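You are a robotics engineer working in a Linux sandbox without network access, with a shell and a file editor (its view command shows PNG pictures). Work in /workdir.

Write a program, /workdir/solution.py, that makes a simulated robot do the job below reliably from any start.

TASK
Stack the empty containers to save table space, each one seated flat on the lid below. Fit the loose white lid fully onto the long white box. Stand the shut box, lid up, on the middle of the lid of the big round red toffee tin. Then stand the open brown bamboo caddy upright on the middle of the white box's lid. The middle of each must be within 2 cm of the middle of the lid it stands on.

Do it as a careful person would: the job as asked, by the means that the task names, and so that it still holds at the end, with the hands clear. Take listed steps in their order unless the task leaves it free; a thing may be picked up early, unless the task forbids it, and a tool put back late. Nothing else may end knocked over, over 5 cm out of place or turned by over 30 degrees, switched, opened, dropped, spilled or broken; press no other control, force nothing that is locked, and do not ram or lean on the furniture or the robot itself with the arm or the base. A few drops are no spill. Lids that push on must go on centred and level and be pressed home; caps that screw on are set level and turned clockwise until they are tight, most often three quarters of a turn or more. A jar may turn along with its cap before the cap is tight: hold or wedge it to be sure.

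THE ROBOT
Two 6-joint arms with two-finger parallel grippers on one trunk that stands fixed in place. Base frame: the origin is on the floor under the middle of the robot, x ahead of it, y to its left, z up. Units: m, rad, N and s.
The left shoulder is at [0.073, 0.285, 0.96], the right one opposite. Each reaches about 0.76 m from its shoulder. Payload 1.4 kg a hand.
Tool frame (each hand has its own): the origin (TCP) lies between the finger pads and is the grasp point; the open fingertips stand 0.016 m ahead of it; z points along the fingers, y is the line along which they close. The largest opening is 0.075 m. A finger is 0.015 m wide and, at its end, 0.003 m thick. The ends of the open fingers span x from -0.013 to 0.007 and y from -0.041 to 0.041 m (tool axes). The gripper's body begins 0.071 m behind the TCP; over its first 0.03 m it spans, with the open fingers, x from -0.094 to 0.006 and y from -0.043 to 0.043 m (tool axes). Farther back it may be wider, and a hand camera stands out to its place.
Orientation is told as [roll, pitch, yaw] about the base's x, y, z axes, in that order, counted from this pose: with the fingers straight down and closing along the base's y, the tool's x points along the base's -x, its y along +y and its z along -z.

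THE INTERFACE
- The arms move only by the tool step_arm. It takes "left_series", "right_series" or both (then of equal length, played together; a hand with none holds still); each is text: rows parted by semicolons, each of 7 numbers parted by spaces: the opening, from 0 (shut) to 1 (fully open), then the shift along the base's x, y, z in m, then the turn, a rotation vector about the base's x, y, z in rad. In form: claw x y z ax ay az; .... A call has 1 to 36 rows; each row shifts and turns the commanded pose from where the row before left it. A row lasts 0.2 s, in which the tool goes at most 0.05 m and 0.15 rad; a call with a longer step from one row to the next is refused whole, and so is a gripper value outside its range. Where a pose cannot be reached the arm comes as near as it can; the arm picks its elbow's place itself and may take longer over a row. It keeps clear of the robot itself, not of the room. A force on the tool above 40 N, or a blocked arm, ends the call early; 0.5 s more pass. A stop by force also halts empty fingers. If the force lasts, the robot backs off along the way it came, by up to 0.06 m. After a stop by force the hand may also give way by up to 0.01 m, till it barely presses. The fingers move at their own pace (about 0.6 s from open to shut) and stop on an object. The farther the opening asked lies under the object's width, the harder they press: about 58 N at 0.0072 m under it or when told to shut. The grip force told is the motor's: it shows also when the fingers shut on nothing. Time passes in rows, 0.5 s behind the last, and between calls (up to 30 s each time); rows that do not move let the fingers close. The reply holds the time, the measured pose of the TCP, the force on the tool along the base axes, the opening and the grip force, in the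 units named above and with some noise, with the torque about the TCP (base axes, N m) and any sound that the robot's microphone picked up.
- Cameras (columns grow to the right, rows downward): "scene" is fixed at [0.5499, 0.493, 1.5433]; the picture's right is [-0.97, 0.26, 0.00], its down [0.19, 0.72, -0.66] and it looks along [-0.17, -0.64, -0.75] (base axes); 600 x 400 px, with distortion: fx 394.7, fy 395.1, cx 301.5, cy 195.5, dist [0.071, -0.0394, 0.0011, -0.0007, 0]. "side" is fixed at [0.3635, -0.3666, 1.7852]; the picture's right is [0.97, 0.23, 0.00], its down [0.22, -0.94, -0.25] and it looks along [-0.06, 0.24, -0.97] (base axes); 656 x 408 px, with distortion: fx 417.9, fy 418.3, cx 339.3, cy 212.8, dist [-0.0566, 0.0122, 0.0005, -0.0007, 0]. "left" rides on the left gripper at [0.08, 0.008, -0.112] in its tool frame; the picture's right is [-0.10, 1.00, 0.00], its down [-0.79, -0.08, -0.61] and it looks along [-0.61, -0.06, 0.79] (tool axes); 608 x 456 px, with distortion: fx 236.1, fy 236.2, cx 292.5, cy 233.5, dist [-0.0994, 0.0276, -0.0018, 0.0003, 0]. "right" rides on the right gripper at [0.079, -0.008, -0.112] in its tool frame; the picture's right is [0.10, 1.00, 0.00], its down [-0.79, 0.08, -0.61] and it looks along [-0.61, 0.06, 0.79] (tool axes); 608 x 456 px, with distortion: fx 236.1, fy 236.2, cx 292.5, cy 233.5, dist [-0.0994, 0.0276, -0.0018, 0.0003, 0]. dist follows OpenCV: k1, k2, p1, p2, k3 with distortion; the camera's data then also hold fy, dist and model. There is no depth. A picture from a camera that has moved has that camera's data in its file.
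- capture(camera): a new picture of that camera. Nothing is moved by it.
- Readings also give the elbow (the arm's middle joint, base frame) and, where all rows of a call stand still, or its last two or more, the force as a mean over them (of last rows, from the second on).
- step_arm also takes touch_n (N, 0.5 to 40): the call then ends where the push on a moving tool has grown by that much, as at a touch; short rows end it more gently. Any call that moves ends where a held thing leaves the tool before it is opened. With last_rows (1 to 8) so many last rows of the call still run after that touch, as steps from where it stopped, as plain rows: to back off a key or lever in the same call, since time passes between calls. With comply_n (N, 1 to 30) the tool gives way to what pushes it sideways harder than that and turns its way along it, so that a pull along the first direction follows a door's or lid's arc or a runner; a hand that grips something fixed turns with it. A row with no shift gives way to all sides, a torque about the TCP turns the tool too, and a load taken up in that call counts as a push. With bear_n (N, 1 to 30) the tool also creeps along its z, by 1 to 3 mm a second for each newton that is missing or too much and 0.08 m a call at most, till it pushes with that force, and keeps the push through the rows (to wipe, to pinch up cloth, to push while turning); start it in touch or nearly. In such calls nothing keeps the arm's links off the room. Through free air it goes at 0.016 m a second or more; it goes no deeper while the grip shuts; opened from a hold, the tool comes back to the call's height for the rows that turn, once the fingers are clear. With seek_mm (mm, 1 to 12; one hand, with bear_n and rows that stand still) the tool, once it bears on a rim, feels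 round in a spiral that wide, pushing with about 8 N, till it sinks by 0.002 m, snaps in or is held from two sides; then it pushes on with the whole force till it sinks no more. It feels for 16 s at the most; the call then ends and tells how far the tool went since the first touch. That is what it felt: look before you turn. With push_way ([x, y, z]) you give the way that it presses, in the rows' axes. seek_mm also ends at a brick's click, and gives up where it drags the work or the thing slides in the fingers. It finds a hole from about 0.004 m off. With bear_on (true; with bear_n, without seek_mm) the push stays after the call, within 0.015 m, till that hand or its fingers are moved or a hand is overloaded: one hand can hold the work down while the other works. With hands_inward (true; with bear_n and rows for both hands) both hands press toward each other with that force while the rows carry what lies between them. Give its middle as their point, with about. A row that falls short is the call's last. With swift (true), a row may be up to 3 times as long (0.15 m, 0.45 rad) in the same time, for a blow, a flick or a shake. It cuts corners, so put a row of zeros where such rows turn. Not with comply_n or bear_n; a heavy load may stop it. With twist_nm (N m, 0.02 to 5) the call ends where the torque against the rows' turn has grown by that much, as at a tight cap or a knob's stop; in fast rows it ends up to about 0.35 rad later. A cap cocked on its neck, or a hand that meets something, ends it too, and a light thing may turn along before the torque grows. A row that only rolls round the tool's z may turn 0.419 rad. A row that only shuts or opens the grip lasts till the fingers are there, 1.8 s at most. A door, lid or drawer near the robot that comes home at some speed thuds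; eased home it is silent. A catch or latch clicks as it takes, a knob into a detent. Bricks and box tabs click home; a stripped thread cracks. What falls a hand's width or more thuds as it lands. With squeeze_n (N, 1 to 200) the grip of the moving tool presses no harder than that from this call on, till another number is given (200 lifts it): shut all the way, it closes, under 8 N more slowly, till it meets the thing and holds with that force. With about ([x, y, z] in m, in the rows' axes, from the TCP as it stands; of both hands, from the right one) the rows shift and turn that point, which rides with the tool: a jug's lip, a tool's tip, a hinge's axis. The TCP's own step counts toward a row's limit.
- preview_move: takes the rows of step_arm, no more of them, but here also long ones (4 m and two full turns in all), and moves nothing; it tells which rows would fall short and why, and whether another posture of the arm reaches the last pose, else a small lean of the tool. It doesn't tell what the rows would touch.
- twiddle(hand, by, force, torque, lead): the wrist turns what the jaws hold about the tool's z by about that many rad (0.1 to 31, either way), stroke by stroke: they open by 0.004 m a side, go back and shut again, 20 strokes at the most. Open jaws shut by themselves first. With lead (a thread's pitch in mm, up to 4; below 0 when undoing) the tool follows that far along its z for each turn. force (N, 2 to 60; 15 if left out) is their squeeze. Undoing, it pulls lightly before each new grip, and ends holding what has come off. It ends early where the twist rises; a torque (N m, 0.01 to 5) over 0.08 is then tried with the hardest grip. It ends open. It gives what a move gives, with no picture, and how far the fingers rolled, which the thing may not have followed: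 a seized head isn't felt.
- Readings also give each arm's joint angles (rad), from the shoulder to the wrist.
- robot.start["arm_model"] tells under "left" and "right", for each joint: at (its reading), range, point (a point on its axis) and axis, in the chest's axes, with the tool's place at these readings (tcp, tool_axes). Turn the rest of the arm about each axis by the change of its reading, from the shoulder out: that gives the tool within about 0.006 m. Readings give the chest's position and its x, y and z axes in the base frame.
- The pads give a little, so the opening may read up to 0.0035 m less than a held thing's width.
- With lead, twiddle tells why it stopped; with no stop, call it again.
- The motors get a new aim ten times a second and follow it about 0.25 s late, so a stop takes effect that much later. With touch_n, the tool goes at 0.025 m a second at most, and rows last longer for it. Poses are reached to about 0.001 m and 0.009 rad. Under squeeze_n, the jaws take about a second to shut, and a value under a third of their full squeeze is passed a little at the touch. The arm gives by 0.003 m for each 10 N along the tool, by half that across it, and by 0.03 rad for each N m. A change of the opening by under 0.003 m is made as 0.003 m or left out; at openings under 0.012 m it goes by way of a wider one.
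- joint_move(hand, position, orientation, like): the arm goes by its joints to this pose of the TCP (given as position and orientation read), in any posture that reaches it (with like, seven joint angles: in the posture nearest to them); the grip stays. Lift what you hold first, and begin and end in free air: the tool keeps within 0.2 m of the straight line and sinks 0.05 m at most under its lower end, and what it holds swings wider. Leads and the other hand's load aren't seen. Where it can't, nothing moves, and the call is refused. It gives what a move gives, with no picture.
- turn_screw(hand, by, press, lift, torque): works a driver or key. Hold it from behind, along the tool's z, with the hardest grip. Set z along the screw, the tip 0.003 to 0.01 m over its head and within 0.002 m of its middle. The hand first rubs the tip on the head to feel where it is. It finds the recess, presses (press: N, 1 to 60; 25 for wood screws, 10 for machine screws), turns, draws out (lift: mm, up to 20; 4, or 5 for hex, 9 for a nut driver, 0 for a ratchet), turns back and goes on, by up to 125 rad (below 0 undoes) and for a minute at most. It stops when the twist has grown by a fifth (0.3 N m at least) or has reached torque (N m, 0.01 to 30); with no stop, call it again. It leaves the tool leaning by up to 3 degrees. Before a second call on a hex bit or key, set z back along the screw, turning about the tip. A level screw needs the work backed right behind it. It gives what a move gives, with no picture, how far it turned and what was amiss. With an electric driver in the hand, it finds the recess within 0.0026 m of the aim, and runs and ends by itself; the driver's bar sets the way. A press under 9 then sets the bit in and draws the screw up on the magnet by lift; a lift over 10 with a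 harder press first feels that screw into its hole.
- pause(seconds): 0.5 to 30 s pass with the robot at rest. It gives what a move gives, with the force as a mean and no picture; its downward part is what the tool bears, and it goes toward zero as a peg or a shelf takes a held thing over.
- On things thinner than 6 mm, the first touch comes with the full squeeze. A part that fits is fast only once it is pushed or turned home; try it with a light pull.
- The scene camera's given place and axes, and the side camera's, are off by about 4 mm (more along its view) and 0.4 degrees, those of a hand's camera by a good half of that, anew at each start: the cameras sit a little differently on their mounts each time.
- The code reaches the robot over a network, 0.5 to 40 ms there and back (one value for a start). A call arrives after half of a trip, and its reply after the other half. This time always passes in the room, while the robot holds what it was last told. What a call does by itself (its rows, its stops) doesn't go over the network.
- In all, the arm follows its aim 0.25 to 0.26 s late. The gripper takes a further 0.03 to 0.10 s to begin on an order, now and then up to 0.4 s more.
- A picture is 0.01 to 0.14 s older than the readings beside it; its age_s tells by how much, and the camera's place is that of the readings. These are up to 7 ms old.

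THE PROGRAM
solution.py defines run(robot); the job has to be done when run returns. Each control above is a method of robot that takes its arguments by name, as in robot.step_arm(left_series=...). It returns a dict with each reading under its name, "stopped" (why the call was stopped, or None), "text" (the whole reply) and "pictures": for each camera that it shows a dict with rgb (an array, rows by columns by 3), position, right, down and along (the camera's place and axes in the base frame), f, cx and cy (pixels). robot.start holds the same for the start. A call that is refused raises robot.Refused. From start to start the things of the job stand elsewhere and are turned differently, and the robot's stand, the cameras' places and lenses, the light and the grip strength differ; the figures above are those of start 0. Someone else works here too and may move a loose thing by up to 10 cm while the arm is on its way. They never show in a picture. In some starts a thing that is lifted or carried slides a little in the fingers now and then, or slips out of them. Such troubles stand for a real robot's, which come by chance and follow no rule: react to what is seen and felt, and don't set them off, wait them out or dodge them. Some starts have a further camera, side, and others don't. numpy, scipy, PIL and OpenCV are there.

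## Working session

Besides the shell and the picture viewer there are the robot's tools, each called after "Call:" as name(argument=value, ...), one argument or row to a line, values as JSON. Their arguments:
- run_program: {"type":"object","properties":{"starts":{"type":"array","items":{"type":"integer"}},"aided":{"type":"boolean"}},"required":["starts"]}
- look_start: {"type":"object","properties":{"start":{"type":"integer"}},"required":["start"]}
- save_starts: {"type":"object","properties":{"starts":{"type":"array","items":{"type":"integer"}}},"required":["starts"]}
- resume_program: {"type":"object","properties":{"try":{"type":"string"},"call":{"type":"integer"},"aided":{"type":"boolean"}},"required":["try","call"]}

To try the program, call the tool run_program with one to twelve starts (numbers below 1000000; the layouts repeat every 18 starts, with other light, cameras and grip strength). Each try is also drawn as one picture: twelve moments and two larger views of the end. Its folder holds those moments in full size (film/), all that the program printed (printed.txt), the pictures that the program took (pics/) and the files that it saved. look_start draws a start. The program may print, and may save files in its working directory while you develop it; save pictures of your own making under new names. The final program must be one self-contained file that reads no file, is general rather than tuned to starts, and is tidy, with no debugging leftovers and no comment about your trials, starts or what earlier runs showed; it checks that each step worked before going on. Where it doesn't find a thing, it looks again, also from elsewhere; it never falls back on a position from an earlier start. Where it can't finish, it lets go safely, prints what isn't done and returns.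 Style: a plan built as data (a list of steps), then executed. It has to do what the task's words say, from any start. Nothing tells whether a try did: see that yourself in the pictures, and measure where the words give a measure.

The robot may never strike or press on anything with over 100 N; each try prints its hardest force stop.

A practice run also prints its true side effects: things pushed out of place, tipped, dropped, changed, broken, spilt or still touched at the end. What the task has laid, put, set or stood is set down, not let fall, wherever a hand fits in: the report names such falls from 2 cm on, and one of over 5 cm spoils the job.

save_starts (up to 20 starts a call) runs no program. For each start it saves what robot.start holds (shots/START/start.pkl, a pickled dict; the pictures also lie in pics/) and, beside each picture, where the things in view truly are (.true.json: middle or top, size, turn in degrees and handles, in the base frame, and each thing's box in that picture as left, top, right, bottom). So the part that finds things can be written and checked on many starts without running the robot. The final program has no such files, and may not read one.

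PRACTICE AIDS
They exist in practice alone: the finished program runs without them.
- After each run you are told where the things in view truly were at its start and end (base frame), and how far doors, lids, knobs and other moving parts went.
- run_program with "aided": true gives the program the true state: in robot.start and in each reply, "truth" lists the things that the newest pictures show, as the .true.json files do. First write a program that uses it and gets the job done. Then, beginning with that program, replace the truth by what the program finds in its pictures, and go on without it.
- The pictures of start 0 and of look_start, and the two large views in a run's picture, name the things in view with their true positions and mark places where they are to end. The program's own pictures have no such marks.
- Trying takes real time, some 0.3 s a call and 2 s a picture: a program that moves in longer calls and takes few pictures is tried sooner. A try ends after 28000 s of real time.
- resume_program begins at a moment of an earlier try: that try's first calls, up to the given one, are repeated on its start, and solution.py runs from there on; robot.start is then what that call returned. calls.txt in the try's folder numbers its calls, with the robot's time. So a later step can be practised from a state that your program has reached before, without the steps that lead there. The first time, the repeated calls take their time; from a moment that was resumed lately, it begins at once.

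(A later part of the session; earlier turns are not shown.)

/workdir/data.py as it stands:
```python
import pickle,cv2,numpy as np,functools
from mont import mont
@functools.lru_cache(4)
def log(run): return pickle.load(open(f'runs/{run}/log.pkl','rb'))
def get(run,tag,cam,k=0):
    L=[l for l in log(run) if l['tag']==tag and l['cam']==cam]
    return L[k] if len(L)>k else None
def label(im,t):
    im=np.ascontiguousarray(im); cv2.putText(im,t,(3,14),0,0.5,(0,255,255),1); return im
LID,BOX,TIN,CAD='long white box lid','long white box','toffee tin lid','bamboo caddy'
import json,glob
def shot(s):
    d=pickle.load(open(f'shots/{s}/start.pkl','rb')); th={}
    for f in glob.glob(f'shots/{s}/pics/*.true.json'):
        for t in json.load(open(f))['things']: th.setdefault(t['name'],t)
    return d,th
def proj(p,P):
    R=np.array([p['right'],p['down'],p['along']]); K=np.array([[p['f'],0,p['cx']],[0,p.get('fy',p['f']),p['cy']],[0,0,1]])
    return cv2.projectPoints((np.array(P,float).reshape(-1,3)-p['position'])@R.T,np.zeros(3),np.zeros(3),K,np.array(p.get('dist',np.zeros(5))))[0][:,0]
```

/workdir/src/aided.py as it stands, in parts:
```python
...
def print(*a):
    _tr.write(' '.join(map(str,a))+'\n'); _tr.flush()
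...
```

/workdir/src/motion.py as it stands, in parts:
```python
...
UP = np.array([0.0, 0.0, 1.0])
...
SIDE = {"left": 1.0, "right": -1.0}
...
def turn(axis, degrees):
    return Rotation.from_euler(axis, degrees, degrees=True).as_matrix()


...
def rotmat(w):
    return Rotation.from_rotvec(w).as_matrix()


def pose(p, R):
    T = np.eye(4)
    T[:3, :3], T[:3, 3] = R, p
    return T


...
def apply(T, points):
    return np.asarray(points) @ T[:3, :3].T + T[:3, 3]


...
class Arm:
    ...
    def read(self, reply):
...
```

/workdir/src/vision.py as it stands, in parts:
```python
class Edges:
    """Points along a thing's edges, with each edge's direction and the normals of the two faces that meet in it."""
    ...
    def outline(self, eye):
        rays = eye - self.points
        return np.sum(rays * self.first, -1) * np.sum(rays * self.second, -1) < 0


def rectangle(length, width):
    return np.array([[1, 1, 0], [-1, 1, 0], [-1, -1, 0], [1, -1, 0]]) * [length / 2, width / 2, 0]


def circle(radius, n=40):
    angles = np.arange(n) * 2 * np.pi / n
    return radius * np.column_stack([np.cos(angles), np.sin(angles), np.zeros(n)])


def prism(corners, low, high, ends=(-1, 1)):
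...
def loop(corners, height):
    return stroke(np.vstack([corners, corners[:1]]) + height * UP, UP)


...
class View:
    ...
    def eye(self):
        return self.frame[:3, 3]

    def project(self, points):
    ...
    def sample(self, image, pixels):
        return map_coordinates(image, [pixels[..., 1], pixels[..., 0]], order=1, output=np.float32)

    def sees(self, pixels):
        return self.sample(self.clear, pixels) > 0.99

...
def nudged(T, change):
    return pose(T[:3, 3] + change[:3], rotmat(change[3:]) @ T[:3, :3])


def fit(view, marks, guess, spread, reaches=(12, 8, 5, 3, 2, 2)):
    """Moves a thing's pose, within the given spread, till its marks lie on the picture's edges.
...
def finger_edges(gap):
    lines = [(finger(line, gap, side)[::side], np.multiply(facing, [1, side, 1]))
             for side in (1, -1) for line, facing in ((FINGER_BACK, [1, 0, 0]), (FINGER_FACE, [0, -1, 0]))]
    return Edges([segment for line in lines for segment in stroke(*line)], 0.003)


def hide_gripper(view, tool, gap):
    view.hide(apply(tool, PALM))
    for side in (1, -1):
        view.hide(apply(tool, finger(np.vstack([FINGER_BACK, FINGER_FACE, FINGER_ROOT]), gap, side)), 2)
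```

```bash
cd /workdir && cat src/aided.py && cat tr.py
```

```text
import pickle
_tr=open('trace.txt','w')
def print(*a):
    _tr.write(' '.join(map(str,a))+'\n'); _tr.flush()
np.set_printoptions(precision=4,suppress=True,linewidth=200)
LID,BOX,TIN,CAD='long white box lid','long white box','toffee tin lid','bamboo caddy'
PARK={'left':pose([0.30,0.30,1.02],tool_axes(-45,15)),'right':pose([0.30,-0.30,1.02],tool_axes(45,15))}
class Job:
    def __init__(s,robot):
        s.r=robot; s.arm={h:Arm(robot,h) for h in SIDE}; s.th={}; s.log=[]; s.cams=list(robot.start['pictures'])
        s.note(robot.start)
    def note(s,rep):
        for t in rep.get('truth') or []:
            o=s.th.get(t['name'])
            s.th[t['name']]=t
    def look(s,tag,*cams):
        for c in cams:
            if c not in s.cams: continue
            rep=s.r.capture(camera=c); s.note(rep)
            s.log.append(dict(tag=tag,cam=c,pic=rep['pictures'][c],truth={t['name']:t for t in rep['truth']},all=dict(s.th),tool={h:a.pose for h,a in s.arm.items()},gap={h:a.gap for h,a in s.arm.items()}))
        print('LOOK %-9s %5.1f'%(tag,max(a.reply['clock'] for a in s.arm.values())),' | '.join('%s %s %d %d'%(k,s.th[n]['centre'],s.th[n]['yaw'],s.th[n]['tilt']) for k,n in (('lid',LID),('box',BOX),('tin',TIN),('cad',CAD))))
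    def c(s,n): return np.array(s.th[n]['centre'])
    def fine(s,a,T,n=1,pace=0.004,tag=''):
        for i in range(n):
            a.glide(T,pace); e=a.pose[:3,3]-T[:3,3]; w=rotvec(a.pose[:3,:3]@T[:3,:3].T)
            print('  %-6s t %.1f z %.4f'%(tag,a.reply['clock'],a.pose[2,3]),'err',np.round(e*1e3,1),np.round(w*1e3),'gap',a.gap,a.heard,a.stopped or '')
            if np.abs(e).max()<0.0012: break
    def lower(s,a,T,most):
        stalls=0
        while a.pose[2,3]>T[2,3]-most and stalls<2:
            z=a.pose[2,3]; a.glide(raised(T,z-0.003-T[2,3]),0.002)
            stalls=stalls+1 if z-a.pose[2,3]<0.0012 else 0
            print('    lower %.4f'%a.pose[2,3],a.force,a.heard)
        return stalls==2
    def over(s,a,name,gripf,hs,tag):
        for k in range(3):
            c=s.c(name); T=gripf()
            for h in hs:
                (a.swing if h==hs[0] and k==0 else lambda T:a.glide(T,0.012))(raised(T,h)); s.look('%s%d'%(tag,h*1000),a.hand)
                if np.linalg.norm(s.c(name)-c)>0.005: print('MOVED',name,c,s.c(name),'hand',a.pose[:3,3]); break
            else: return gripf()
            if a.pose[2,3]<T[2,3]+hs[0]: a.glide(raised(a.pose,T[2,3]+hs[0]-a.pose[2,3]),0.02)
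    def run(s):
        L,R=s.arm['left'],s.arm['right']
        L.swing(PARK['left']); R.swing(PARK['right']); s.look('survey',*s.cams)
        for k in range(3):
            if s.lid(R): break
        for k in range(3):
            if s.box(R): break
        R.swing(PARK['right']); s.look('boxed',*s.cams)
        for k in range(3):
            if s.caddy(): break
        s.look('end',*s.cams)
    def held(s,a,tag):
        s.look(tag,a.hand); print('    gap',a.gap,a.heard,a.stopped); return a.gap>0.001
    def lid(s,a):
        T=s.over(a,LID,lambda:pose(np.r_[s.c(LID)[:2],0.769],tool_axes(s.th[LID]['yaw']%180)),(0.14,0.05),'lid')
        for h in (0.03,0.012,0): s.fine(a,raised(T,h),2 if h>0.02 else 1)
        a.grip(0,squeeze_n=20); s.look('lidgrip','right')
        a.glide(raised(a.pose,0.02),0.004); s.look('lidup20','right')
        a.glide(raised(a.pose,0.055),0.01)
        if not s.held(a,'lidheld'): a.grip(OPENING); return False
        def lidpose(au,av,du,dv,dep):
            Rl=Rb@turn('y',-au)@turn('x',-av)
            corner=box+Rb@np.array([-0.065-du*1e-3,0.031+dv*1e-3,0.026-dep*1e-3])
            return pose(corner-Rl@np.array([-0.0655,0.0315,-0.009]),Rl)@np.linalg.inv(H)
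        for k in range(3):
            H=np.linalg.inv(a.pose)@pose(s.c(LID),turn('z',-1.0)@a.pose[:3,:3]@FINGERS_DOWN)
            box=s.c(BOX); Rb=turn('z',s.th[BOX]['yaw']%180)
            a.glide(shifted(lidpose(0,0,0,0,-40),Rb@[0,0.075,0]),0.015); s.look('beside','right','left','scene')
            box=s.c(BOX); Rb=turn('z',s.th[BOX]['yaw']%180)
            a.glide(lidpose(7,14,4,4,-15),0.012); 
            if not s.held(a,'hover'): a.grip(OPENING); return False
            if np.linalg.norm(s.c(BOX)-box)<0.004: break
            print('MOVED box')
        s.fine(a,lidpose(7,14,4,4,-5),2); s.fine(a,lidpose(7,14,4,4,6),2); s.look('hook','right')
        for p in ((7,14,-2,-2,6),(3.5,14,-3,-2.5,6),(0,14,-4,-3,6),(0,9,-4,-4,5),(0,5,-4,-5,5),(0,0,-4,-6,6)):
            s.fine(a,lidpose(*p),tag='hook')
        s.look('level','right')
        s.lower(a,lidpose(0,0,-4,-6,16),0.006); s.look('seated','right')
        a.shift([0,0,0.003]); a.grip(OPENING); s.fine(a,raised(a.pose,0.015),tag='up');s.fine(a,raised(a.pose,0.06),pace=0.01,tag='up'); s.look('lidon','right')
        if 'snap' not in a.heard:
            a.grip(0); T=pose(np.r_[s.c(LID)[:2],0.821],a.pose[:3,:3]); s.fine(a,raised(T,0.012),pace=0.008); s.lower(a,T,0.01)
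            n=0
            while 'snap' not in a.heard and n<16 and a.force[2]<30:
                a.shift([0,0,-0.005]); n+=1; print('   press',a.pose[:3,3],a.force,a.heard,a.stopped)
            a.shift([0,0,0.005*n+0.004],0.01); a.glide(raised(a.pose,0.06),0.01); a.grip(OPENING); s.look('pressed','right')
        return True
    def best(s,hand,options):
        return max(options,key=lambda o:min(0.25,*[reach_margin(hand,T) for T in o[1]])-o[0])
    def box(s,a):
        tin=s.c(TIN); az=np.degrees(np.arctan2(*(tin-arm_base(a.hand))[1::-1]))
        _,Ts,lean,yaw=s.best(a.hand,[(lean*0.004+abs(d)*0.001,[pose(np.r_[tin[:2],z],tool_axes(az+d,lean)) for z in (0.855,0.92)],lean,az+d) for lean in range(15,46,5) for d in range(-40,41,10)])
        print('box plan',lean,yaw,[reach_margin(a.hand,T) for T in Ts])
        T=s.over(a,BOX,lambda:pose(np.r_[s.c(BOX)[:2],0.778],tool_axes(s.th[BOX]['yaw']%180,lean)),(0.13,0.07),'box')
        for h in (0.052,0.03,0.012,0): s.fine(a,raised(T,h),2 if h>0.05 else 1)
        a.grip(0,squeeze_n=20); s.look('boxgrip',a.hand)
        a.glide(raised(a.pose,0.02),0.004); s.look('boxup20',a.hand)
        if a.gap>0.01: a.glide(raised(a.pose,0.085),0.01)
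        if not s.held(a,'boxheld'): a.grip(OPENING); a.glide(raised(a.pose,0.06),0.01); return False
        for k in range(3):
            tin=s.c(TIN); G=pose(np.r_[tin[:2],0.778+0.079],tool_axes(yaw,lean))
            a.glide(raised(G,0.026),0.012); s.look('overtin',a.hand,'left','scene','side')
            if np.linalg.norm(s.c(TIN)-tin)<0.004: break
            print('MOVED tin')
        if a.gap<0.01: a.grip(OPENING); a.glide(raised(a.pose,0.06),0.01); return False
        s.fine(a,raised(G,0.008)); s.lower(a,G,0.015); s.look('ontin',a.hand)
        a.shift([0,0,0.003]); a.grip(OPENING); s.fine(a,raised(a.pose,0.02),tag='up'); a.glide(raised(a.pose,0.05),0.01); s.look('boxleft',a.hand)
        return True
    def caddy(s):
        def gripT(c,z,yaw,lean,side):
            R=tool_axes(yaw,lean); return pose(np.r_[c[:2],z]+side*0.0435*R[:,1],R)
        top=s.c(LID); cad=s.c(CAD); opts=[]
        for hand in ('left',):
            for lean in range(15,61,5):
                for side in (1,-1):
                    def sc(c,zs):
                        az=np.degrees(np.arctan2(*(c-arm_base(hand))[1::-1]))
                        return max((min(0.1,*[reach_margin(hand,gripT(c,z,az+d,lean,side)) for z in zs])-abs(d)*0.0002,az+d) for d in range(-60,61,10))
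                    p,q=sc(cad,(0.88,1.04)),sc(top,(1.012,1.04))
                    opts.append((min(p[0],q[0])-lean*0.002,hand,lean,side,p,q))
        _,hand,lean,side,p,q=max(opts); print('caddy plan',hand,lean,side,p,q); a=s.arm[hand]
        a.grip(0.04)
        T=s.over(a,CAD,lambda:gripT(s.c(CAD),0.882,p[1],lean,side),(0.12,0.05),'cad')
        for h in (0.02,0): s.fine(a,raised(T,h))
        s.look('cadin',hand)
        a.grip(0,squeeze_n=200); s.look('cadgrip',hand)
        a.glide(raised(a.pose,0.02),0.004); s.look('cadup20',hand)
        if a.gap>0.001: a.glide(raised(a.pose,0.14),0.012)
        s.look('cadheld','right','scene')
        if not s.held(a,'cadheld'): a.grip(0.04); a.glide(raised(a.pose,0.06),0.01); return False
        top=s.c(LID); G=gripT(top,0.881+0.133,q[1],lean,side)
        a.glide(raised(G,0.025),0.012); s.look('overbox',*s.cams)
        G=shifted(G,np.r_[(s.c(LID)-s.c(CAD))[:2],0])
        s.fine(a,raised(G,0.008)); s.lower(a,G,0.02); s.look('onbox',hand)
        a.shift([0,0,0.003]); a.grip(0.035); s.look('released',hand)
        a.glide(shifted(a.pose,0.045*UP-0.02*a.pose[:3,:3]@[0,0,1]),0.005); a.glide(shifted(a.pose,-0.1*a.pose[:3,:3]@[0,0,1]-0.05*UP),0.015); s.look('cadleft',hand)
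        a.swing(PARK[hand])
        return True
def run(robot):
    j=Job(robot)
    try: j.run()
    finally:
        for l in j.log: l['pic']={k:v for k,v in l['pic'].items()}
        pickle.dump(j.log,open('log.pkl','wb'))
import sys,re
for d in sys.argv[1:]:
    print('=====',d); last={}
    for l in open(f'runs/{d}/trace.txt'):
        l=l.rstrip()
        if l.startswith('LOOK'):
            head=l[5:20]; parts=[p.strip() for p in l[20:].split('|')]; ch=[p.replace('0.','.').replace(', ',' ') for p in parts if last.get(p[:3])!=p]
            for p in parts: last[p[:3]]=p
            if ch: print(' '.join(head.split()),' | '.join(ch))
        elif re.match(r'(MOVED|box plan|caddy plan|\s+press|\s+gap)',l): print(re.sub(r'np.float64|heard: ','',l)[:110])
```

```bash
cd /workdir && cat mont.py && python -c "
from data import *
ims=[]
for run in ['012_start2','012_start4']:
    for c in ['scene','side','left','right']:
        l=get(run,'survey',c)
        if l: ims.append(label(cv2.resize(l['pic']['rgb'][:,:,::-1],(600,420)),run+c))
print(len(ims))
while len(ims)<9: ims.append(ims[0]*0)
cv2.imwrite('view/a.png',np.vstack([np.hstack(ims[i:i+3]) for i in (0,3,6)]))
"
```

```text
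import sys, cv2, numpy as np
def mont(files,out,cols=3,w=600,h=400):
    ims=[]
    for f in files:
        im=cv2.imread(f) if isinstance(f,str) else f
        if im is None: im=np.zeros((h,w,3),np.uint8)
        s=min(w/im.shape[1],h/im.shape[0]); im=cv2.resize(im,None,fx=s,fy=s,interpolation=cv2.INTER_CUBIC if s>1 else cv2.INTER_AREA)
        c=np.zeros((h,w,3),np.uint8); c[:im.shape[0],:im.shape[1]]=im[:h,:w]
        if isinstance(f,str): cv2.putText(c,f[-34:],(3,14),0,0.45,(0,255,255),1)
        ims.append(c)
    while len(ims)%cols: ims.append(np.zeros((h,w,3),np.uint8))
    cv2.imwrite(out,np.vstack([np.hstack(ims[i:i+cols]) for i in range(0,len(ims),cols)]))
if __name__=='__main__':
    mont(sys.argv[3:],sys.argv[1],int(sys.argv[2]))
8
```

View /workdir/view/a.png

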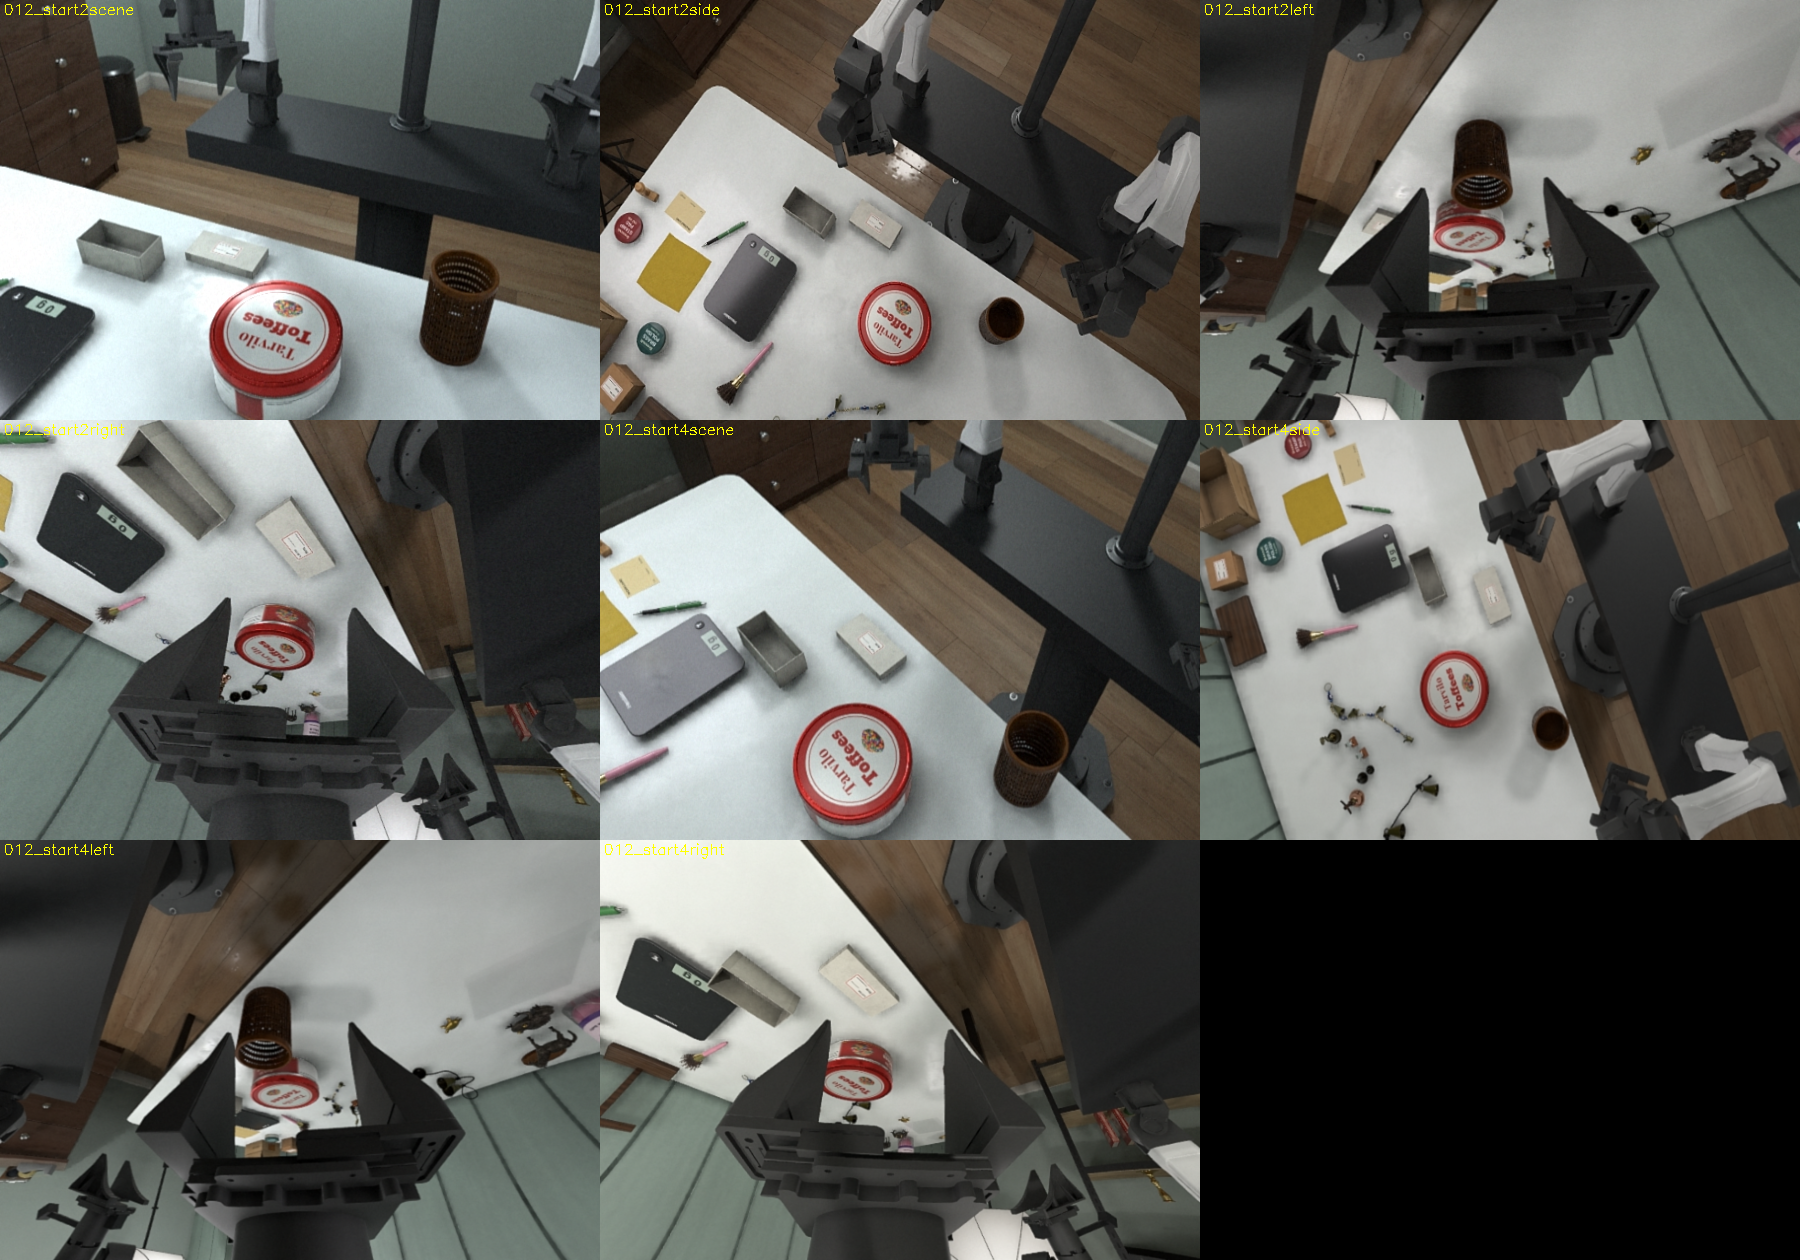

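```bash
cd /workdir && python - <<'E'
s=open('src/vision.py').read()
s=s.replace("""    return pose(T[:3, 3] + change[:3], rotmat(change[3:]) @ T[:3, :3])""","""    return T @ pose(change[:3], rotmat(change[3:]))""")
open('src/vision.py','w').write(s)
E
cat > src/things.py <<'E'


class Kind:
    """What a thing looks like, in a frame whose origin is the middle of its underside."""

    def __init__(self, name, colour, shell, probes, details=(), hollow=0, long=False):
        self.name, self.colour, self.probes, self.hollow = name, colour, probes, hollow
        self.marks = [(Edges(shell), colour), *details]
        self.coarse = Edges(shell, 0.015)
        self.corners = np.array([end for segment in shell for end in segment[:2]])
        self.height = self.corners[:, 2].max()
        self.yaws = range(0, 180, 6) if long else [0]


def label(height):
    return [(Edges(loop(rectangle(0.0465, 0.0278), height), 0.004), "ink")]


LID_PLAN, BOX_PLAN = rectangle(0.134, 0.066), rectangle(0.130, 0.062)
LID = Kind("lid", "card", prism(LID_PLAN, 0, 0.018), circle(0.028, 10) + 0.016 * UP, label(0.018), hollow=-1, long=True)
BOX = Kind("box", "card", prism(BOX_PLAN, 0, 0.052), circle(0.022, 10) + 0.045 * UP, hollow=1, long=True)
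SHUT = Kind("shut box", "card", prism(BOX_PLAN, 0, 0.036, [-1]) + prism(LID_PLAN, 0.036, 0.054, [1]),
            circle(0.028, 10) + 0.052 * UP, label(0.054), hollow=-1, long=True)
TIN = Kind("tin", "red", prism(circle(0.095), 0.062, 0.079), circle(0.085, 16) + 0.079 * UP,
           [(Edges(loop(circle(0.075)[::-1], 0.079), 0.012), "red")])
CADDY = Kind("caddy", "brown", prism(circle(0.046, 32), 0, 0.136), np.vstack([circle(0.035, 6) + z * UP for z in (0.03, 0.1)]))


def contrast(view, kind, places, R):
    """For each place, how much more of the thing's colour lies just inside its outline than just outside."""
    edges = kind.coarse
    i, j = np.nonzero(edges.outline(((view.eye - places) @ R)[:, None]))
    points, out = places[i] + edges.points[j] @ R.T, 0.005 * edges.outward[j] @ R.T
    inner, outer = view.project(points - out), view.project(points + out)
    gain = (view.sample(view.maps[kind.colour], inner) - view.sample(view.maps[kind.colour], outer)) * view.sees(outer)
    return np.bincount(i, gain, len(places)) / np.bincount(i, minlength=len(places))


def search(view, kind, near, radius):
    """Gives the likeliest upright poses of a thing round a place and at its height, best first."""
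    steps = np.arange(-radius, radius + 0.001, 0.006)
    places = near + np.array([(x, y, 0) for x in steps for y in steps if np.hypot(x, y) <= radius])
    pixels = view.project(places[:, None] + kind.probes)
    seen = view.sees(pixels)
    cover = (view.sample(view.maps[kind.colour], pixels) * seen).sum(1) / (seen.sum(1) + 1)
    places = places[np.argsort(-cover)[:min(np.sum(cover > 0.45), 12000 // len(kind.yaws) + 400)]]
    if len(places) == 0:
        return
    scores = np.array([contrast(view, kind, places, turn("z", yaw)) for yaw in kind.yaws])
    while scores.max() > 0.15:
        k, i = np.unravel_index(np.argmax(scores), scores.shape)
        yield pose(places[i], turn("z", kind.yaws[k])), scores.max()
        scores[:, np.linalg.norm(places - places[i], axis=1) < 0.03] = 0
E
cat > lib.py <<'E'
from data import *
from data import label as caption, LID as NL, BOX as NB, TIN as NT, CAD as NC
from scipy.ndimage import map_coordinates, correlate1d
import time,itertools
for _f in ('motion','vision','things'): exec(open(f'src/{_f}.py').read())
np.set_printoptions(precision=1,suppress=True,linewidth=200)
def draw(im,view,marks,T,col=(0,255,0),z=1,o=(0,0)):
    for e,c in marks:
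        ch=e.outline(apply(np.linalg.inv(T),view.eye)); q=view.project(apply(T,e.points[ch])); s=view.sees(q)
        for p,k in zip(q,s): cv2.circle(im,tuple(np.int32(((p-o+0.5)*z-0.5)*16)),16,col if k else (255,0,255),-1,cv2.LINE_AA,4)
    return im
def tpose(th,kind):
    if kind is TIN: return pose(np.r_[th[NT]['centre'][:2],.75],np.eye(3))
    t=th[{LID:NL,BOX:NB,SHUT:NB,CADDY:NC}[kind]]
    return pose(np.array(t['centre'])-{LID:.009,BOX:.026,SHUT:.026,CADDY:.068}[kind]*UP,turn('z',t['yaw']))
@functools.lru_cache(50)
def mount(run,cam):
    best=None
    for l in log(run):
        if l['cam']==cam and l['gap'][cam]>0.07 and l['tag'] in('survey','lid50','boxed','end'):
            v=View(l['pic']); T=l['tool'][cam]; F,q=fit(v,[(finger_edges(l['gap'][cam]),'dark')],T,[.002]*3+[.004]*3,(10,7,5,3,2,2))
            if best is None or q[0][1]>best[0]: best=(q[0][1],np.linalg.inv(F)@v.frame)
    return best[1]
def view(run,l):
    v=View(l['pic']); c=l['cam']
    if c in SIDE: v.frame=l['tool'][c]@mount(run,c); hide_gripper(v,l['tool'][c],l['gap'][c])
    return v
RUNS=['009_start1','012_start2','012_start3','012_start4','012_start5','012_start6','012_start7']
E
cat > s1.py <<'E'
from lib import *
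import collections
rows=collections.defaultdict(list); t0=time.time(); n=0
def test(v,th,tag):
    global n; n+=1
    for kind in (LID,BOX,TIN,CADDY):
        try: G=tpose(th,kind)
        except KeyError: continue
        out=[]
        for T,sc in itertools.islice(search(v,kind,np.array([.45,0,.75]),.6),3):
            F,q=fit(v,kind.marks,T,[.01,.01,.005,.01,.01,.1],(5,3,2,2))
            tot=kind.marks[0][0].outline(apply(np.linalg.inv(F),v.eye)).sum()
            dk=v.sample(v.maps['dark'],v.project(apply(F,kind.probes))).mean()
            e=np.linalg.norm((F-G)[:2,3])
            out.append((e<.03,sc,q[0][0]/tot,q[0][1]/max(1,q[0][0]),q[1][1]/max(1,q[1][0]) if len(q)>1 else 0,dk,e,tag))
        rows[kind.name]+=out
        if not any(o[0] for o in out): print('miss',kind.name,tag,end='; ')
for s in range(18):
    d,th=shot(s)
    for c,p in d['pictures'].items():
        if c not in SIDE: test(View(p),th,f'{s}{c}')
for run in RUNS:
    for l in log(run):
        if l['tag']=='survey': test(view(run,l),l['all'],run[-1]+'S'+l['cam'])
print('\ntime/view',(time.time()-t0)/n)
np.set_printoptions(precision=2)
for k,r in rows.items():
    good=np.array([x[1:7] for x in r if x[0]]); bad=sorted([x for x in r if not x[0]],key=lambda x:-x[3]*x[2])
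    print(k,len(good),'cols score vis hit hit2 dark err'); 
    for p in (0,10,50,100): print('  ',p,np.percentile(good,p,axis=0))
    for b in bad[:5]: print('   bad',np.array(b[1:7]),b[7])
pickle.dump(dict(rows),open('view/rows.pkl','wb'))
E
python s1.py
```

```text
miss caddy 1Sright; miss lid 1Sleft; miss box 1Sleft; miss caddy 2Sright; miss lid 2Sleft; miss box 2Sleft; miss tin 2Sleft; miss caddy 3Sright; miss lid 3Sleft; miss box 3Sleft; miss caddy 4Sright; miss lid 4Sleft; miss box 4Sleft; miss box 5Sleft; miss lid 5Sside; miss caddy 6Sright; miss lid 6Sleft; miss box 6Sleft; miss caddy 7Sright; miss lid 7Sleft; miss box 7Sleft; 
time/view 0.7682736776769161
lid 74 cols score vis hit hit2 dark err
   0 [0.42 0.49 0.46 0.   0.   0.  ]
   10 [0.48 1.   0.53 0.03 0.   0.  ]
   50 [0.81 1.   0.98 0.16 0.01 0.01]
   100 [0.98 1.   1.   0.62 0.39 0.03]
   bad [0.73 1.   0.99 0.   0.58 0.2 ] 0side
   bad [0.8  1.   0.95 0.   0.46 0.12] 7Sside
   bad [0.8  1.   0.95 0.   0.48 0.12] 7side
   bad [0.69 1.   0.86 0.   0.6  0.19] 4side
   bad [0.67 1.   0.86 0.   0.53 0.19] 4Sside
box 83 cols score vis hit hit2 dark err
   0 [0.41 0.91 0.35 0.   0.37 0.  ]
   10 [0.44 1.   0.46 0.   0.45 0.  ]
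   50 [0.81 1.   0.93 0.   0.53 0.01]
   100 [0.97 1.   1.   0.   0.82 0.03]
   bad [0.8  1.   1.   0.   0.   0.22] 14side
   bad [0.79 1.   1.   0.   0.   0.18] 2Sside
   bad [0.77 1.   1.   0.   0.   0.19] 4Sside
   bad [0.71 1.   1.   0.   0.02 0.15] 10side
   bad [0.78 1.   0.99 0.   0.   0.18] 2side
tin 64 cols score vis hit hit2 dark err
   0 [0.27 0.64 0.37 0.3  0.15 0.  ]
   10 [0.56 1.   0.66 0.57 0.47 0.  ]
   50 [0.76 1.   0.97 1.   0.71 0.01]
   100 [0.98 1.   1.   1.   0.85 0.03]
   bad [0.53 0.9  0.55 0.45 0.49 0.05] 5Sleft
   bad [0.46 0.93 0.47 0.38 0.16 0.05] 6Sleft
   bad [0.4  0.77 0.43 0.28 0.45 0.07] 2Sleft
   bad [0.18 1.   0.25 0.15 0.26 0.06] 2Sleft
   bad [0.22 0.78 0.24 0.04 0.54 0.05] 7Sright
caddy 101 cols score vis hit hit2 dark err
   0 [0.2  0.33 0.22 0.   0.79 0.  ]
   10 [0.25 0.86 0.35 0.   0.88 0.  ]
   50 [0.56 1.   0.58 0.   0.95 0.01]
   100 [0.99 1.   1.   0.   1.   0.03]
   bad [0.52 1.   0.53 0.   0.92 0.04] 14scene
   bad [0.43 1.   0.49 0.   0.88 0.12] 4side
   bad [0.39 1.   0.49 0.   0.95 0.03] 5scene
   bad [0.36 1.   0.48 0.   0.82 0.15] 11side
   bad [0.38 1.   0.46 0.   0.96 0.04] 0side
```

```bash
cd /workdir && python - <<'E'
import pickle,numpy as np
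np.set_printoptions(precision=2,suppress=True,linewidth=200)
rows=pickle.load(open('view/rows.pkl','rb'))
for k,r in rows.items():
    by={}
    for x in r: by.setdefault(x[7],[]).append(x)
    firsts=[]
    for t,l in by.items():
        g=[i for i,x in enumerate(l) if x[0]]
        if g: firsts.append((l[g[0]],g[0]))
    print(k,len(firsts),'not first:',[(x[7],i) for x,i in firsts if i])
    for x,i in sorted(firsts,key=lambda f:f[0][3]*f[0][2])[:7]: print('   ',np.array(x[1:6]),round(x[6]*1e3),x[7])
    for cam in ('scene','side','left','right'):
        e=[x[6]*1e3 for x,i in firsts if x[7].endswith(cam)]
        if e: print('  ',cam,np.percentile(e,[50,90,100]).round(),end='')
    print()
E
```

```text
lid 57 not first: [('0side', 1), ('9side', 1), ('5Sleft', 2), ('7Sside', 1)]
    [0.43 0.49 1.   0.02 0.39] 29 5Sleft
    [0.48 1.   0.65 0.23 0.15] 1 9side
    [0.57 1.   0.68 0.14 0.  ] 5 0side
    [0.71 1.   0.83 0.21 0.  ] 1 13side
    [0.58 1.   0.85 0.36 0.01] 10 7Sright
    [0.71 1.   0.86 0.13 0.  ] 3 1Sside
    [0.83 1.   0.88 0.28 0.09] 5 1Sright
   scene [ 8. 14. 17.]   side [ 3.  9. 10.]   left [29. 29. 29.]   right [ 5. 18. 19.]
box 57 not first: [('2side', 1), ('3side', 1), ('5side', 1), ('12side', 1), ('3Sside', 1)]
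    [0.58 1.   0.69 0.   0.45] 4 5Sside
    [0.6  1.   0.74 0.   0.49] 4 3side
    [0.56 1.   0.8  0.   0.45] 2 12side
    [0.89 1.   0.8  0.   0.78] 11 10scene
    [0.64 1.   0.81 0.   0.49] 1 3Sside
    [0.84 1.   0.81 0.   0.61] 3 17side
    [0.84 1.   0.83 0.   0.5 ] 18 5Sright
   scene [ 8. 16. 17.]   side [ 4.  8. 10.]   right [10. 22. 29.]
tin 63 not first: [('5Sleft', 1), ('6Sleft', 1)]
    [0.27 0.9  0.37 0.3  0.15] 19 6Sleft
    [0.41 1.   0.47 0.5  0.34] 23 5Sleft
    [0.58 0.72 0.75 0.7  0.56] 7 9scene
    [0.61 1.   0.6  0.5  0.69] 1 3side
    [0.54 1.   0.62 0.5  0.73] 2 11side
    [0.55 0.85 0.73 1.   0.6 ] 10 10scene
    [0.6  1.   0.62 0.5  0.74] 22 2Sright
   scene [11. 20. 21.]   side [ 4.  9. 11.]   left [20. 25. 26.]   right [22. 26. 30.]
caddy 58 not first: [('5Sright', 1)]
    [0.27 0.33 0.79 0.   0.95] 24 5Sright
    [0.24 1.   0.31 0.   0.81] 23 3Sside
    [0.51 0.76 0.48 0.   0.91] 23 5Sleft
    [0.75 1.   0.47 0.   0.98] 7 5side
    [0.8  1.   0.47 0.   0.97] 10 6scene
    [0.79 1.   0.47 0.   0.96] 10 6Sscene
    [0.65 1.   0.47 0.   0.91] 2 3side
   scene [10. 15. 20.]   side [ 5.  8. 23.]   left [16. 20. 23.]   right [24. 24. 24.]
```

```bash
cd /workdir && cat >> lib.py <<'E'
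def crop(l_or_pic,v,kind,T,size=300,text='',cmap=None,G=None,z=None):
    pic=l_or_pic.get('pic',l_or_pic); q=v.project(apply(T,kind.corners)); q=np.clip(q,0,pic['rgb'].shape[1::-1]); c=(q.min(0)+q.max(0))/2; r=max(40,0.62*np.ptp(q,axis=0).max()); z=size/2/r; o=c-r
    M=np.array([[z,0,-(o[0]-0.5)*z-0.5],[0,z,-(o[1]-0.5)*z-0.5]])
    src=pic['rgb'][:,:,::-1] if cmap is None else np.dstack([np.uint8(np.clip(v.maps[cmap],0,1)*255)]*3)
    im=cv2.warpAffine(np.ascontiguousarray(src),M,(size,size),flags=cv2.INTER_CUBIC)
    if G is not None: draw(im,v,kind.marks,G,(255,0,0),z,o)
    return caption(draw(im,v,kind.marks,T,(0,255,0),z,o),text)
def sheet(ims,cols,out='view/a.png'):
    ims=list(ims)
    while len(ims)%cols: ims.append(ims[0]*0)
    cv2.imwrite(out,np.vstack([np.hstack(ims[i:i+cols]) for i in range(0,len(ims),cols)]))
E
cat > s2.py <<'E'
from lib import *
ims=[]
for run,tag,cam,kind in [('012_start3','survey','side',CADDY),('012_start5','survey','side',LID),('012_start6','survey','scene',CADDY),('012_start5','survey','left',CADDY),('012_start2','cad120','left',CADDY),('012_start3','cad50','left',CADDY),('012_start6','cadin','left',CADDY),('012_start6','cadheld','left',CADDY),('012_start7','overbox','left',CADDY)]:
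    l=get(run,tag,cam); v=view(run,l); G=tpose(l['all'],kind)
    F,q=fit(v,kind.marks,G,[.01,.01,.005,.03,.03,.1],(16,10,5,3,2,2))
    ims+=[crop(l,v,kind,F,text=f'{run[-1]}{tag} {q[0][0]} {q[0][1]:.0f}'),crop(l,v,kind,F,cmap=kind.colour)]
sheet(ims,6)
E
python s2.py
```

```text
(no output)
```

View /workdir/view/a.png

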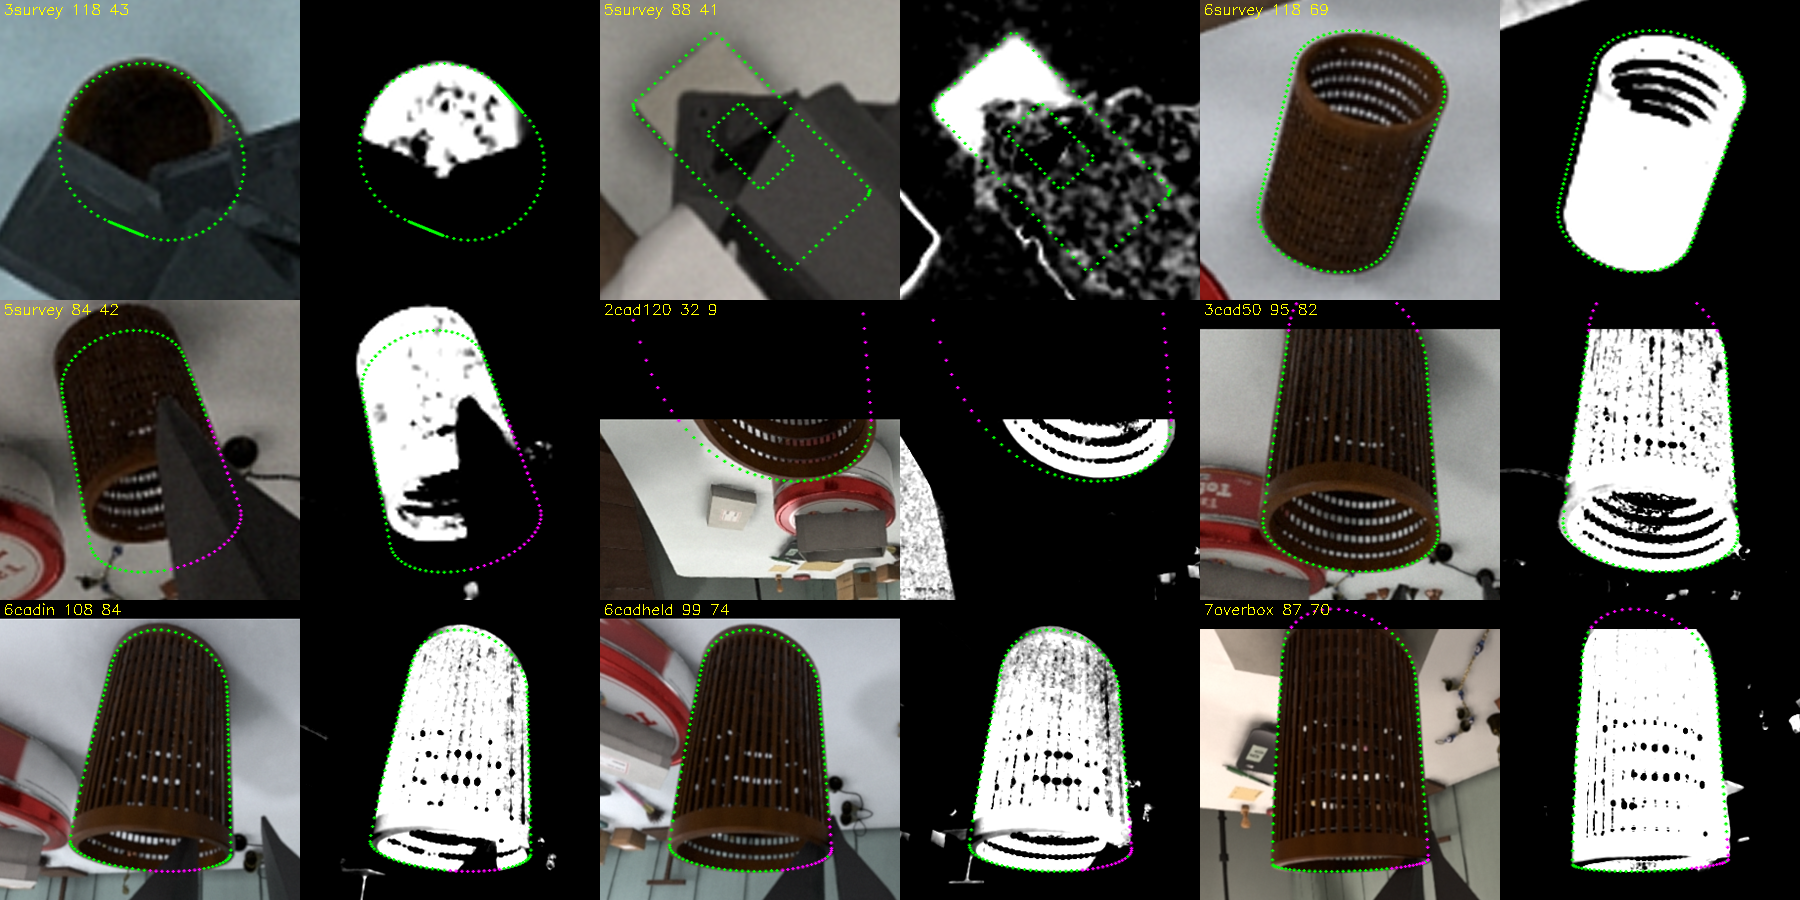

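```bash
cd /workdir && cat > s3.py <<'E'
from lib import *
data=[]
for run in RUNS:
    for l in log(run):
        if (l['tag'] in('cad50','cadin','cadheld','cadup20') and l['cam']=='left') or (l['tag']=='survey' and l['cam'] in('scene','left')):
            v=view(run,l); G=tpose(l['all'],CADDY)
            c=list(itertools.islice(search(v,CADDY,G[:3,3],.04),1))
            if c: data.append((l,v,fit(v,CADDY.marks,c[0][0],[.01,.01,.005,.03,.03,.1],(10,5,3,2,2))[0]))
print(len(data))
def model(rt,rb,r0,ht=.012,hb=.01): return prism(circle(rt,32),.136-ht,.136,[1])+prism(circle(rb,32),hb,.136-ht,[])+prism(circle(r0,32),0,hb,[-1])
for col in ('brown','dark'):
  for dims in [(.046,.046,.046),(.046,.045,.046),(.046,.044,.046),(.046,.044,.044),(.046,.043,.045),(.045,.044,.045),(.047,.045,.046)]:
    m=[(Edges(model(*dims)),col)]; r={}
    for l,v,F in data:
        T,q=fit(v,m,F,[.01,.01,.005,.03,.03,.1],(5,3,2,2)); r.setdefault(l['cam']+l['tag'][:3],[]).append(q[0][1]/max(1,q[0][0]))
    print(col,dims,{k:(round(np.mean(x),2).item(),round(min(x),2)) for k,x in r.items()})
E
python s3.py
```

```text
42
brown (0.046, 0.046, 0.046) {'scenesur': (0.87, 0.7), 'leftsur': (0.87, 0.56), 'leftcad': (0.73, 0.3)}
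brown (0.046, 0.045, 0.046) {'scenesur': (0.94, 0.81), 'leftsur': (0.94, 0.71), 'leftcad': (0.71, 0.3)}
brown (0.046, 0.044, 0.046) {'scenesur': (0.94, 0.85), 'leftsur': (0.93, 0.79), 'leftcad': (0.63, 0.31)}
brown (0.046, 0.044, 0.044) {'scenesur': (0.96, 0.86), 'leftsur': (0.94, 0.79), 'leftcad': (0.71, 0.31)}
brown (0.046, 0.043, 0.045) {'scenesur': (0.89, 0.62), 'leftsur': (0.88, 0.73), 'leftcad': (0.56, 0.23)}
brown (0.045, 0.044, 0.045) {'scenesur': (0.95, 0.86), 'leftsur': (0.96, 0.82), 'leftcad': (0.7, 0.28)}
brown (0.047, 0.045, 0.046) {'scenesur': (0.94, 0.81), 'leftsur': (0.9, 0.65), 'leftcad': (0.69, 0.31)}
dark (0.046, 0.046, 0.046) {'scenesur': (0.88, 0.6), 'leftsur': (0.94, 0.9), 'leftcad': (0.67, 0.36)}
dark (0.046, 0.045, 0.046) {'scenesur': (0.88, 0.6), 'leftsur': (0.93, 0.85), 'leftcad': (0.63, 0.29)}
dark (0.046, 0.044, 0.046) {'scenesur': (0.81, 0.5), 'leftsur': (0.88, 0.81), 'leftcad': (0.56, 0.26)}
dark (0.046, 0.044, 0.044) {'scenesur': (0.85, 0.61), 'leftsur': (0.9, 0.81), 'leftcad': (0.6, 0.29)}
dark (0.046, 0.043, 0.045) {'scenesur': (0.58, 0.28), 'leftsur': (0.71, 0.52), 'leftcad': (0.46, 0.21)}
dark (0.045, 0.044, 0.045) {'scenesur': (0.83, 0.57), 'leftsur': (0.93, 0.82), 'leftcad': (0.61, 0.29)}
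dark (0.047, 0.045, 0.046) {'scenesur': (0.88, 0.6), 'leftsur': (0.91, 0.83), 'leftcad': (0.61, 0.29)}
```

```bash
cd /workdir && sed -i 's/prism(circle(0.046, 32), 0, 0.136)/prism(circle(0.045, 32), 0, 0.136)/' src/things.py && cat > s3.py <<'E'
from lib import *
res=[]
for run in RUNS:
    for l in log(run):
        if (l['tag'] in('cad50','cadin','cadheld','cadup20','overbox','onbox','released','cadleft') and l['cam']=='left'):
            v=view(run,l); G=tpose(l['all'],CADDY)
            c=list(itertools.islice(search(v,CADDY,G[:3,3],.04),1))
            if not c: print('none',run,l['tag']); continue
            F,q=fit(v,CADDY.marks,c[0][0],[.01,.01,.01,.08,.08,.1],(24,16,10,5,3,2,2))
            res.append((q[0][1]/max(1,q[0][0]),run,l,v,F,q))
            print(run[-1],l['tag'],'%.2f'%c[0][1],q[0][0],round(q[0][1]),(apply(F,[0,0,.068])-apply(G,[0,0,.068]))*1e3,np.degrees(F[:2,2]),l['all'][NC]['tilt'])
res.sort(key=lambda r:r[0]); ims=[]
for _,run,l,v,F,q in res[:9]: ims+=[crop(l,v,CADDY,F,text=f"{run[-1]}{l['tag']} {q[0][0]} {q[0][1]:.0f}"),crop(l,v,CADDY,F,cmap='brown')]
sheet(ims,6)
E
python s3.py
```

```text
1 cad50 0.55 95 69 [ 26.4 -17.8   2.4] [-0.1 -0.2] 0
1 cadin 0.51 92 83 [ 1.9 -1.5  6.3] [-2.3  1.6] 0
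1 cadup20 0.44 96 46 [17.3 -5.   1. ] [-1.9  3.2] 11
1 cadheld 0.42 94 45 [16.3 -5.1  0.2] [-2.6  3.6] 11
1 overbox 0.42 95 47 [ 17.4 -18.7   0.8] [-2.   6.1] 18
1 cadleft 0.68 118 113 [ 4.4 -8.1 11.9] [-1.1  2.5] 0
2 cad50 0.25 55 27 [-17.6  32.2  -1.7] [-2.  -3.8] 0
2 cadin 0.35 67 61 [  3.8   0.5 -10.4] [ 1.6 -1.9] 0
2 cadup20 0.30 60 55 [ 3.9  0.8 -9.3] [2.5 0.8] 3
2 cadheld 0.31 65 58 [ 3.8  1.4 -8.7] [1.5 3.1] 5
2 overbox 0.43 90 73 [ 21.6 -29.1  -2.3] [0.3 2.3] 3
2 onbox 0.44 96 61 [  2.6 -37.7  -1.6] [-0.1  1.4] 5
2 released 0.32 54 41 [ 4.4  3.5 -5. ] [ 0.2 -0.2] 0
2 cadleft 0.31 46 27 [ 3.1 23.8 -0.9] [2.8 1.5] 0
3 cad50 0.72 95 79 [ 5.4 -2.6 -0.4] [-1.3  0.7] 0
3 cadin 0.82 108 70 [ 2.  -0.6  1.3] [-1.5  0.8] 0
3 cadup20 0.75 100 70 [ 2.6 -0.7  1.8] [-0.1  2.1] 2
3 cadheld 0.70 98 77 [ 2.9 -0.6  1.3] [0.5 2.6] 3
3 overbox 0.68 100 77 [ 1.  -4.9  3.6] [0.1 2.3] 1
3 onbox 0.70 99 82 [ 1.5 -4.2  3.1] [-0.9  2.9] 1
3 released 0.67 99 79 [ 2.  -5.6  2.9] [-1.4  1.6] 0
3 cadleft 0.89 118 105 [ 5.5 -7.2  3.3] [-0.6  1. ] 0
4 cad50 0.50 71 57 [ 4.7  1.7 -2.2] [-2.8 -0.3] 0
4 cadin 0.55 84 67 [ 14.  -11.6   1.4] [-2.  -1.3] 0
4 cadup20 0.55 68 62 [ 2.4  0.3 -0. ] [0.2 0.1] 3
4 cadheld 0.53 68 59 [ 3.4 -0.2 -0.6] [ 0.7 -0.3] 3
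4 overbox 0.46 70 60 [ 1.  -1.2  4.2] [-1.1 -0.6] 1
4 onbox 0.47 69 59 [ 0.6 -1.9  4.1] [-2.5  0.5] 2
4 released 0.51 75 64 [ 0.6 -0.6  3.5] [-1.3 -1.6] 0
4 cadleft 0.91 118 108 [ 3.3 -2.9  2.9] [-2.  -1.1] 0
5 cad50 0.41 82 78 [-8.   0.8 -9.5] [ 3.3 -0.3] 0
5 cadin 0.39 96 67 [ -2.9  -0.4 -10.9] [ 0.4 -0.1] 0
5 cadup20 0.36 89 61 [ -1.8  -0.7 -11. ] [ 1.4 -1.9] 3
5 cadheld 0.33 89 56 [ -1.5  -0.6 -10.5] [ 0.9 -2.6] 3
5 overbox 0.41 85 73 [-2.3  9.3 -7.5] [ 2.4 -3.9] 3
5 onbox 0.37 89 68 [ 0.9  9.2 -9. ] [-0.2 -2.6] 3
5 released 0.28 41 34 [-5.  17.7 -8.6] [2.3 3.7] 15
none 012_start5 cadleft
6 cad50 0.51 90 84 [-0.   3.7 -9. ] [ 0.4 -1.9] 0
6 cadin 0.45 108 90 [ 0.5  1.  -7.8] [ 0.9 -2.5] 0
6 cadup20 0.44 100 84 [ 0.2  1.4 -7.3] [2.5 0.4] 3
6 cadheld 0.40 100 84 [ 0.3  1.7 -7.2] [2.3 0.9] 3
6 overbox 0.61 99 81 [ 1.5  1.5 -5.2] [ 0.5 -0.2] 2
6 onbox 0.58 101 84 [ 3.1  2.6 -5.8] [ 0.  -0.1] 2
6 released 0.61 108 85 [ 2.2  3.8 -5.4] [-0.6 -2. ] 0
6 cadleft 0.83 118 110 [  6.    6.  -10.1] [ 0.9 -3.6] 0
7 cad50 0.61 76 65 [-2.8 -5.2 -2.2] [1.1 2.6] 0
7 cadin 0.63 90 76 [-2.  -4.1 -2.1] [1.1 2.5] 0
7 cadup20 0.53 85 75 [-1.6 -3.7 -0.3] [0.3 1.8] 1
7 cadheld 0.49 86 76 [-1.5 -4.3 -1.1] [-1.7  4.1] 3
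7 overbox 0.56 86 69 [-1.9 -1.9 -0.3] [-3.6  2.3] 4
7 onbox 0.48 84 73 [-2.1 -0.8 -0.5] [-4.5  4.5] 6
7 released 0.76 99 84 [-0.4 -1.7 -1.7] [0.7 2.7] 0
7 cadleft 0.93 118 102 [ 0.4 -3.4 -1.6] [1.  1.6] 0
```

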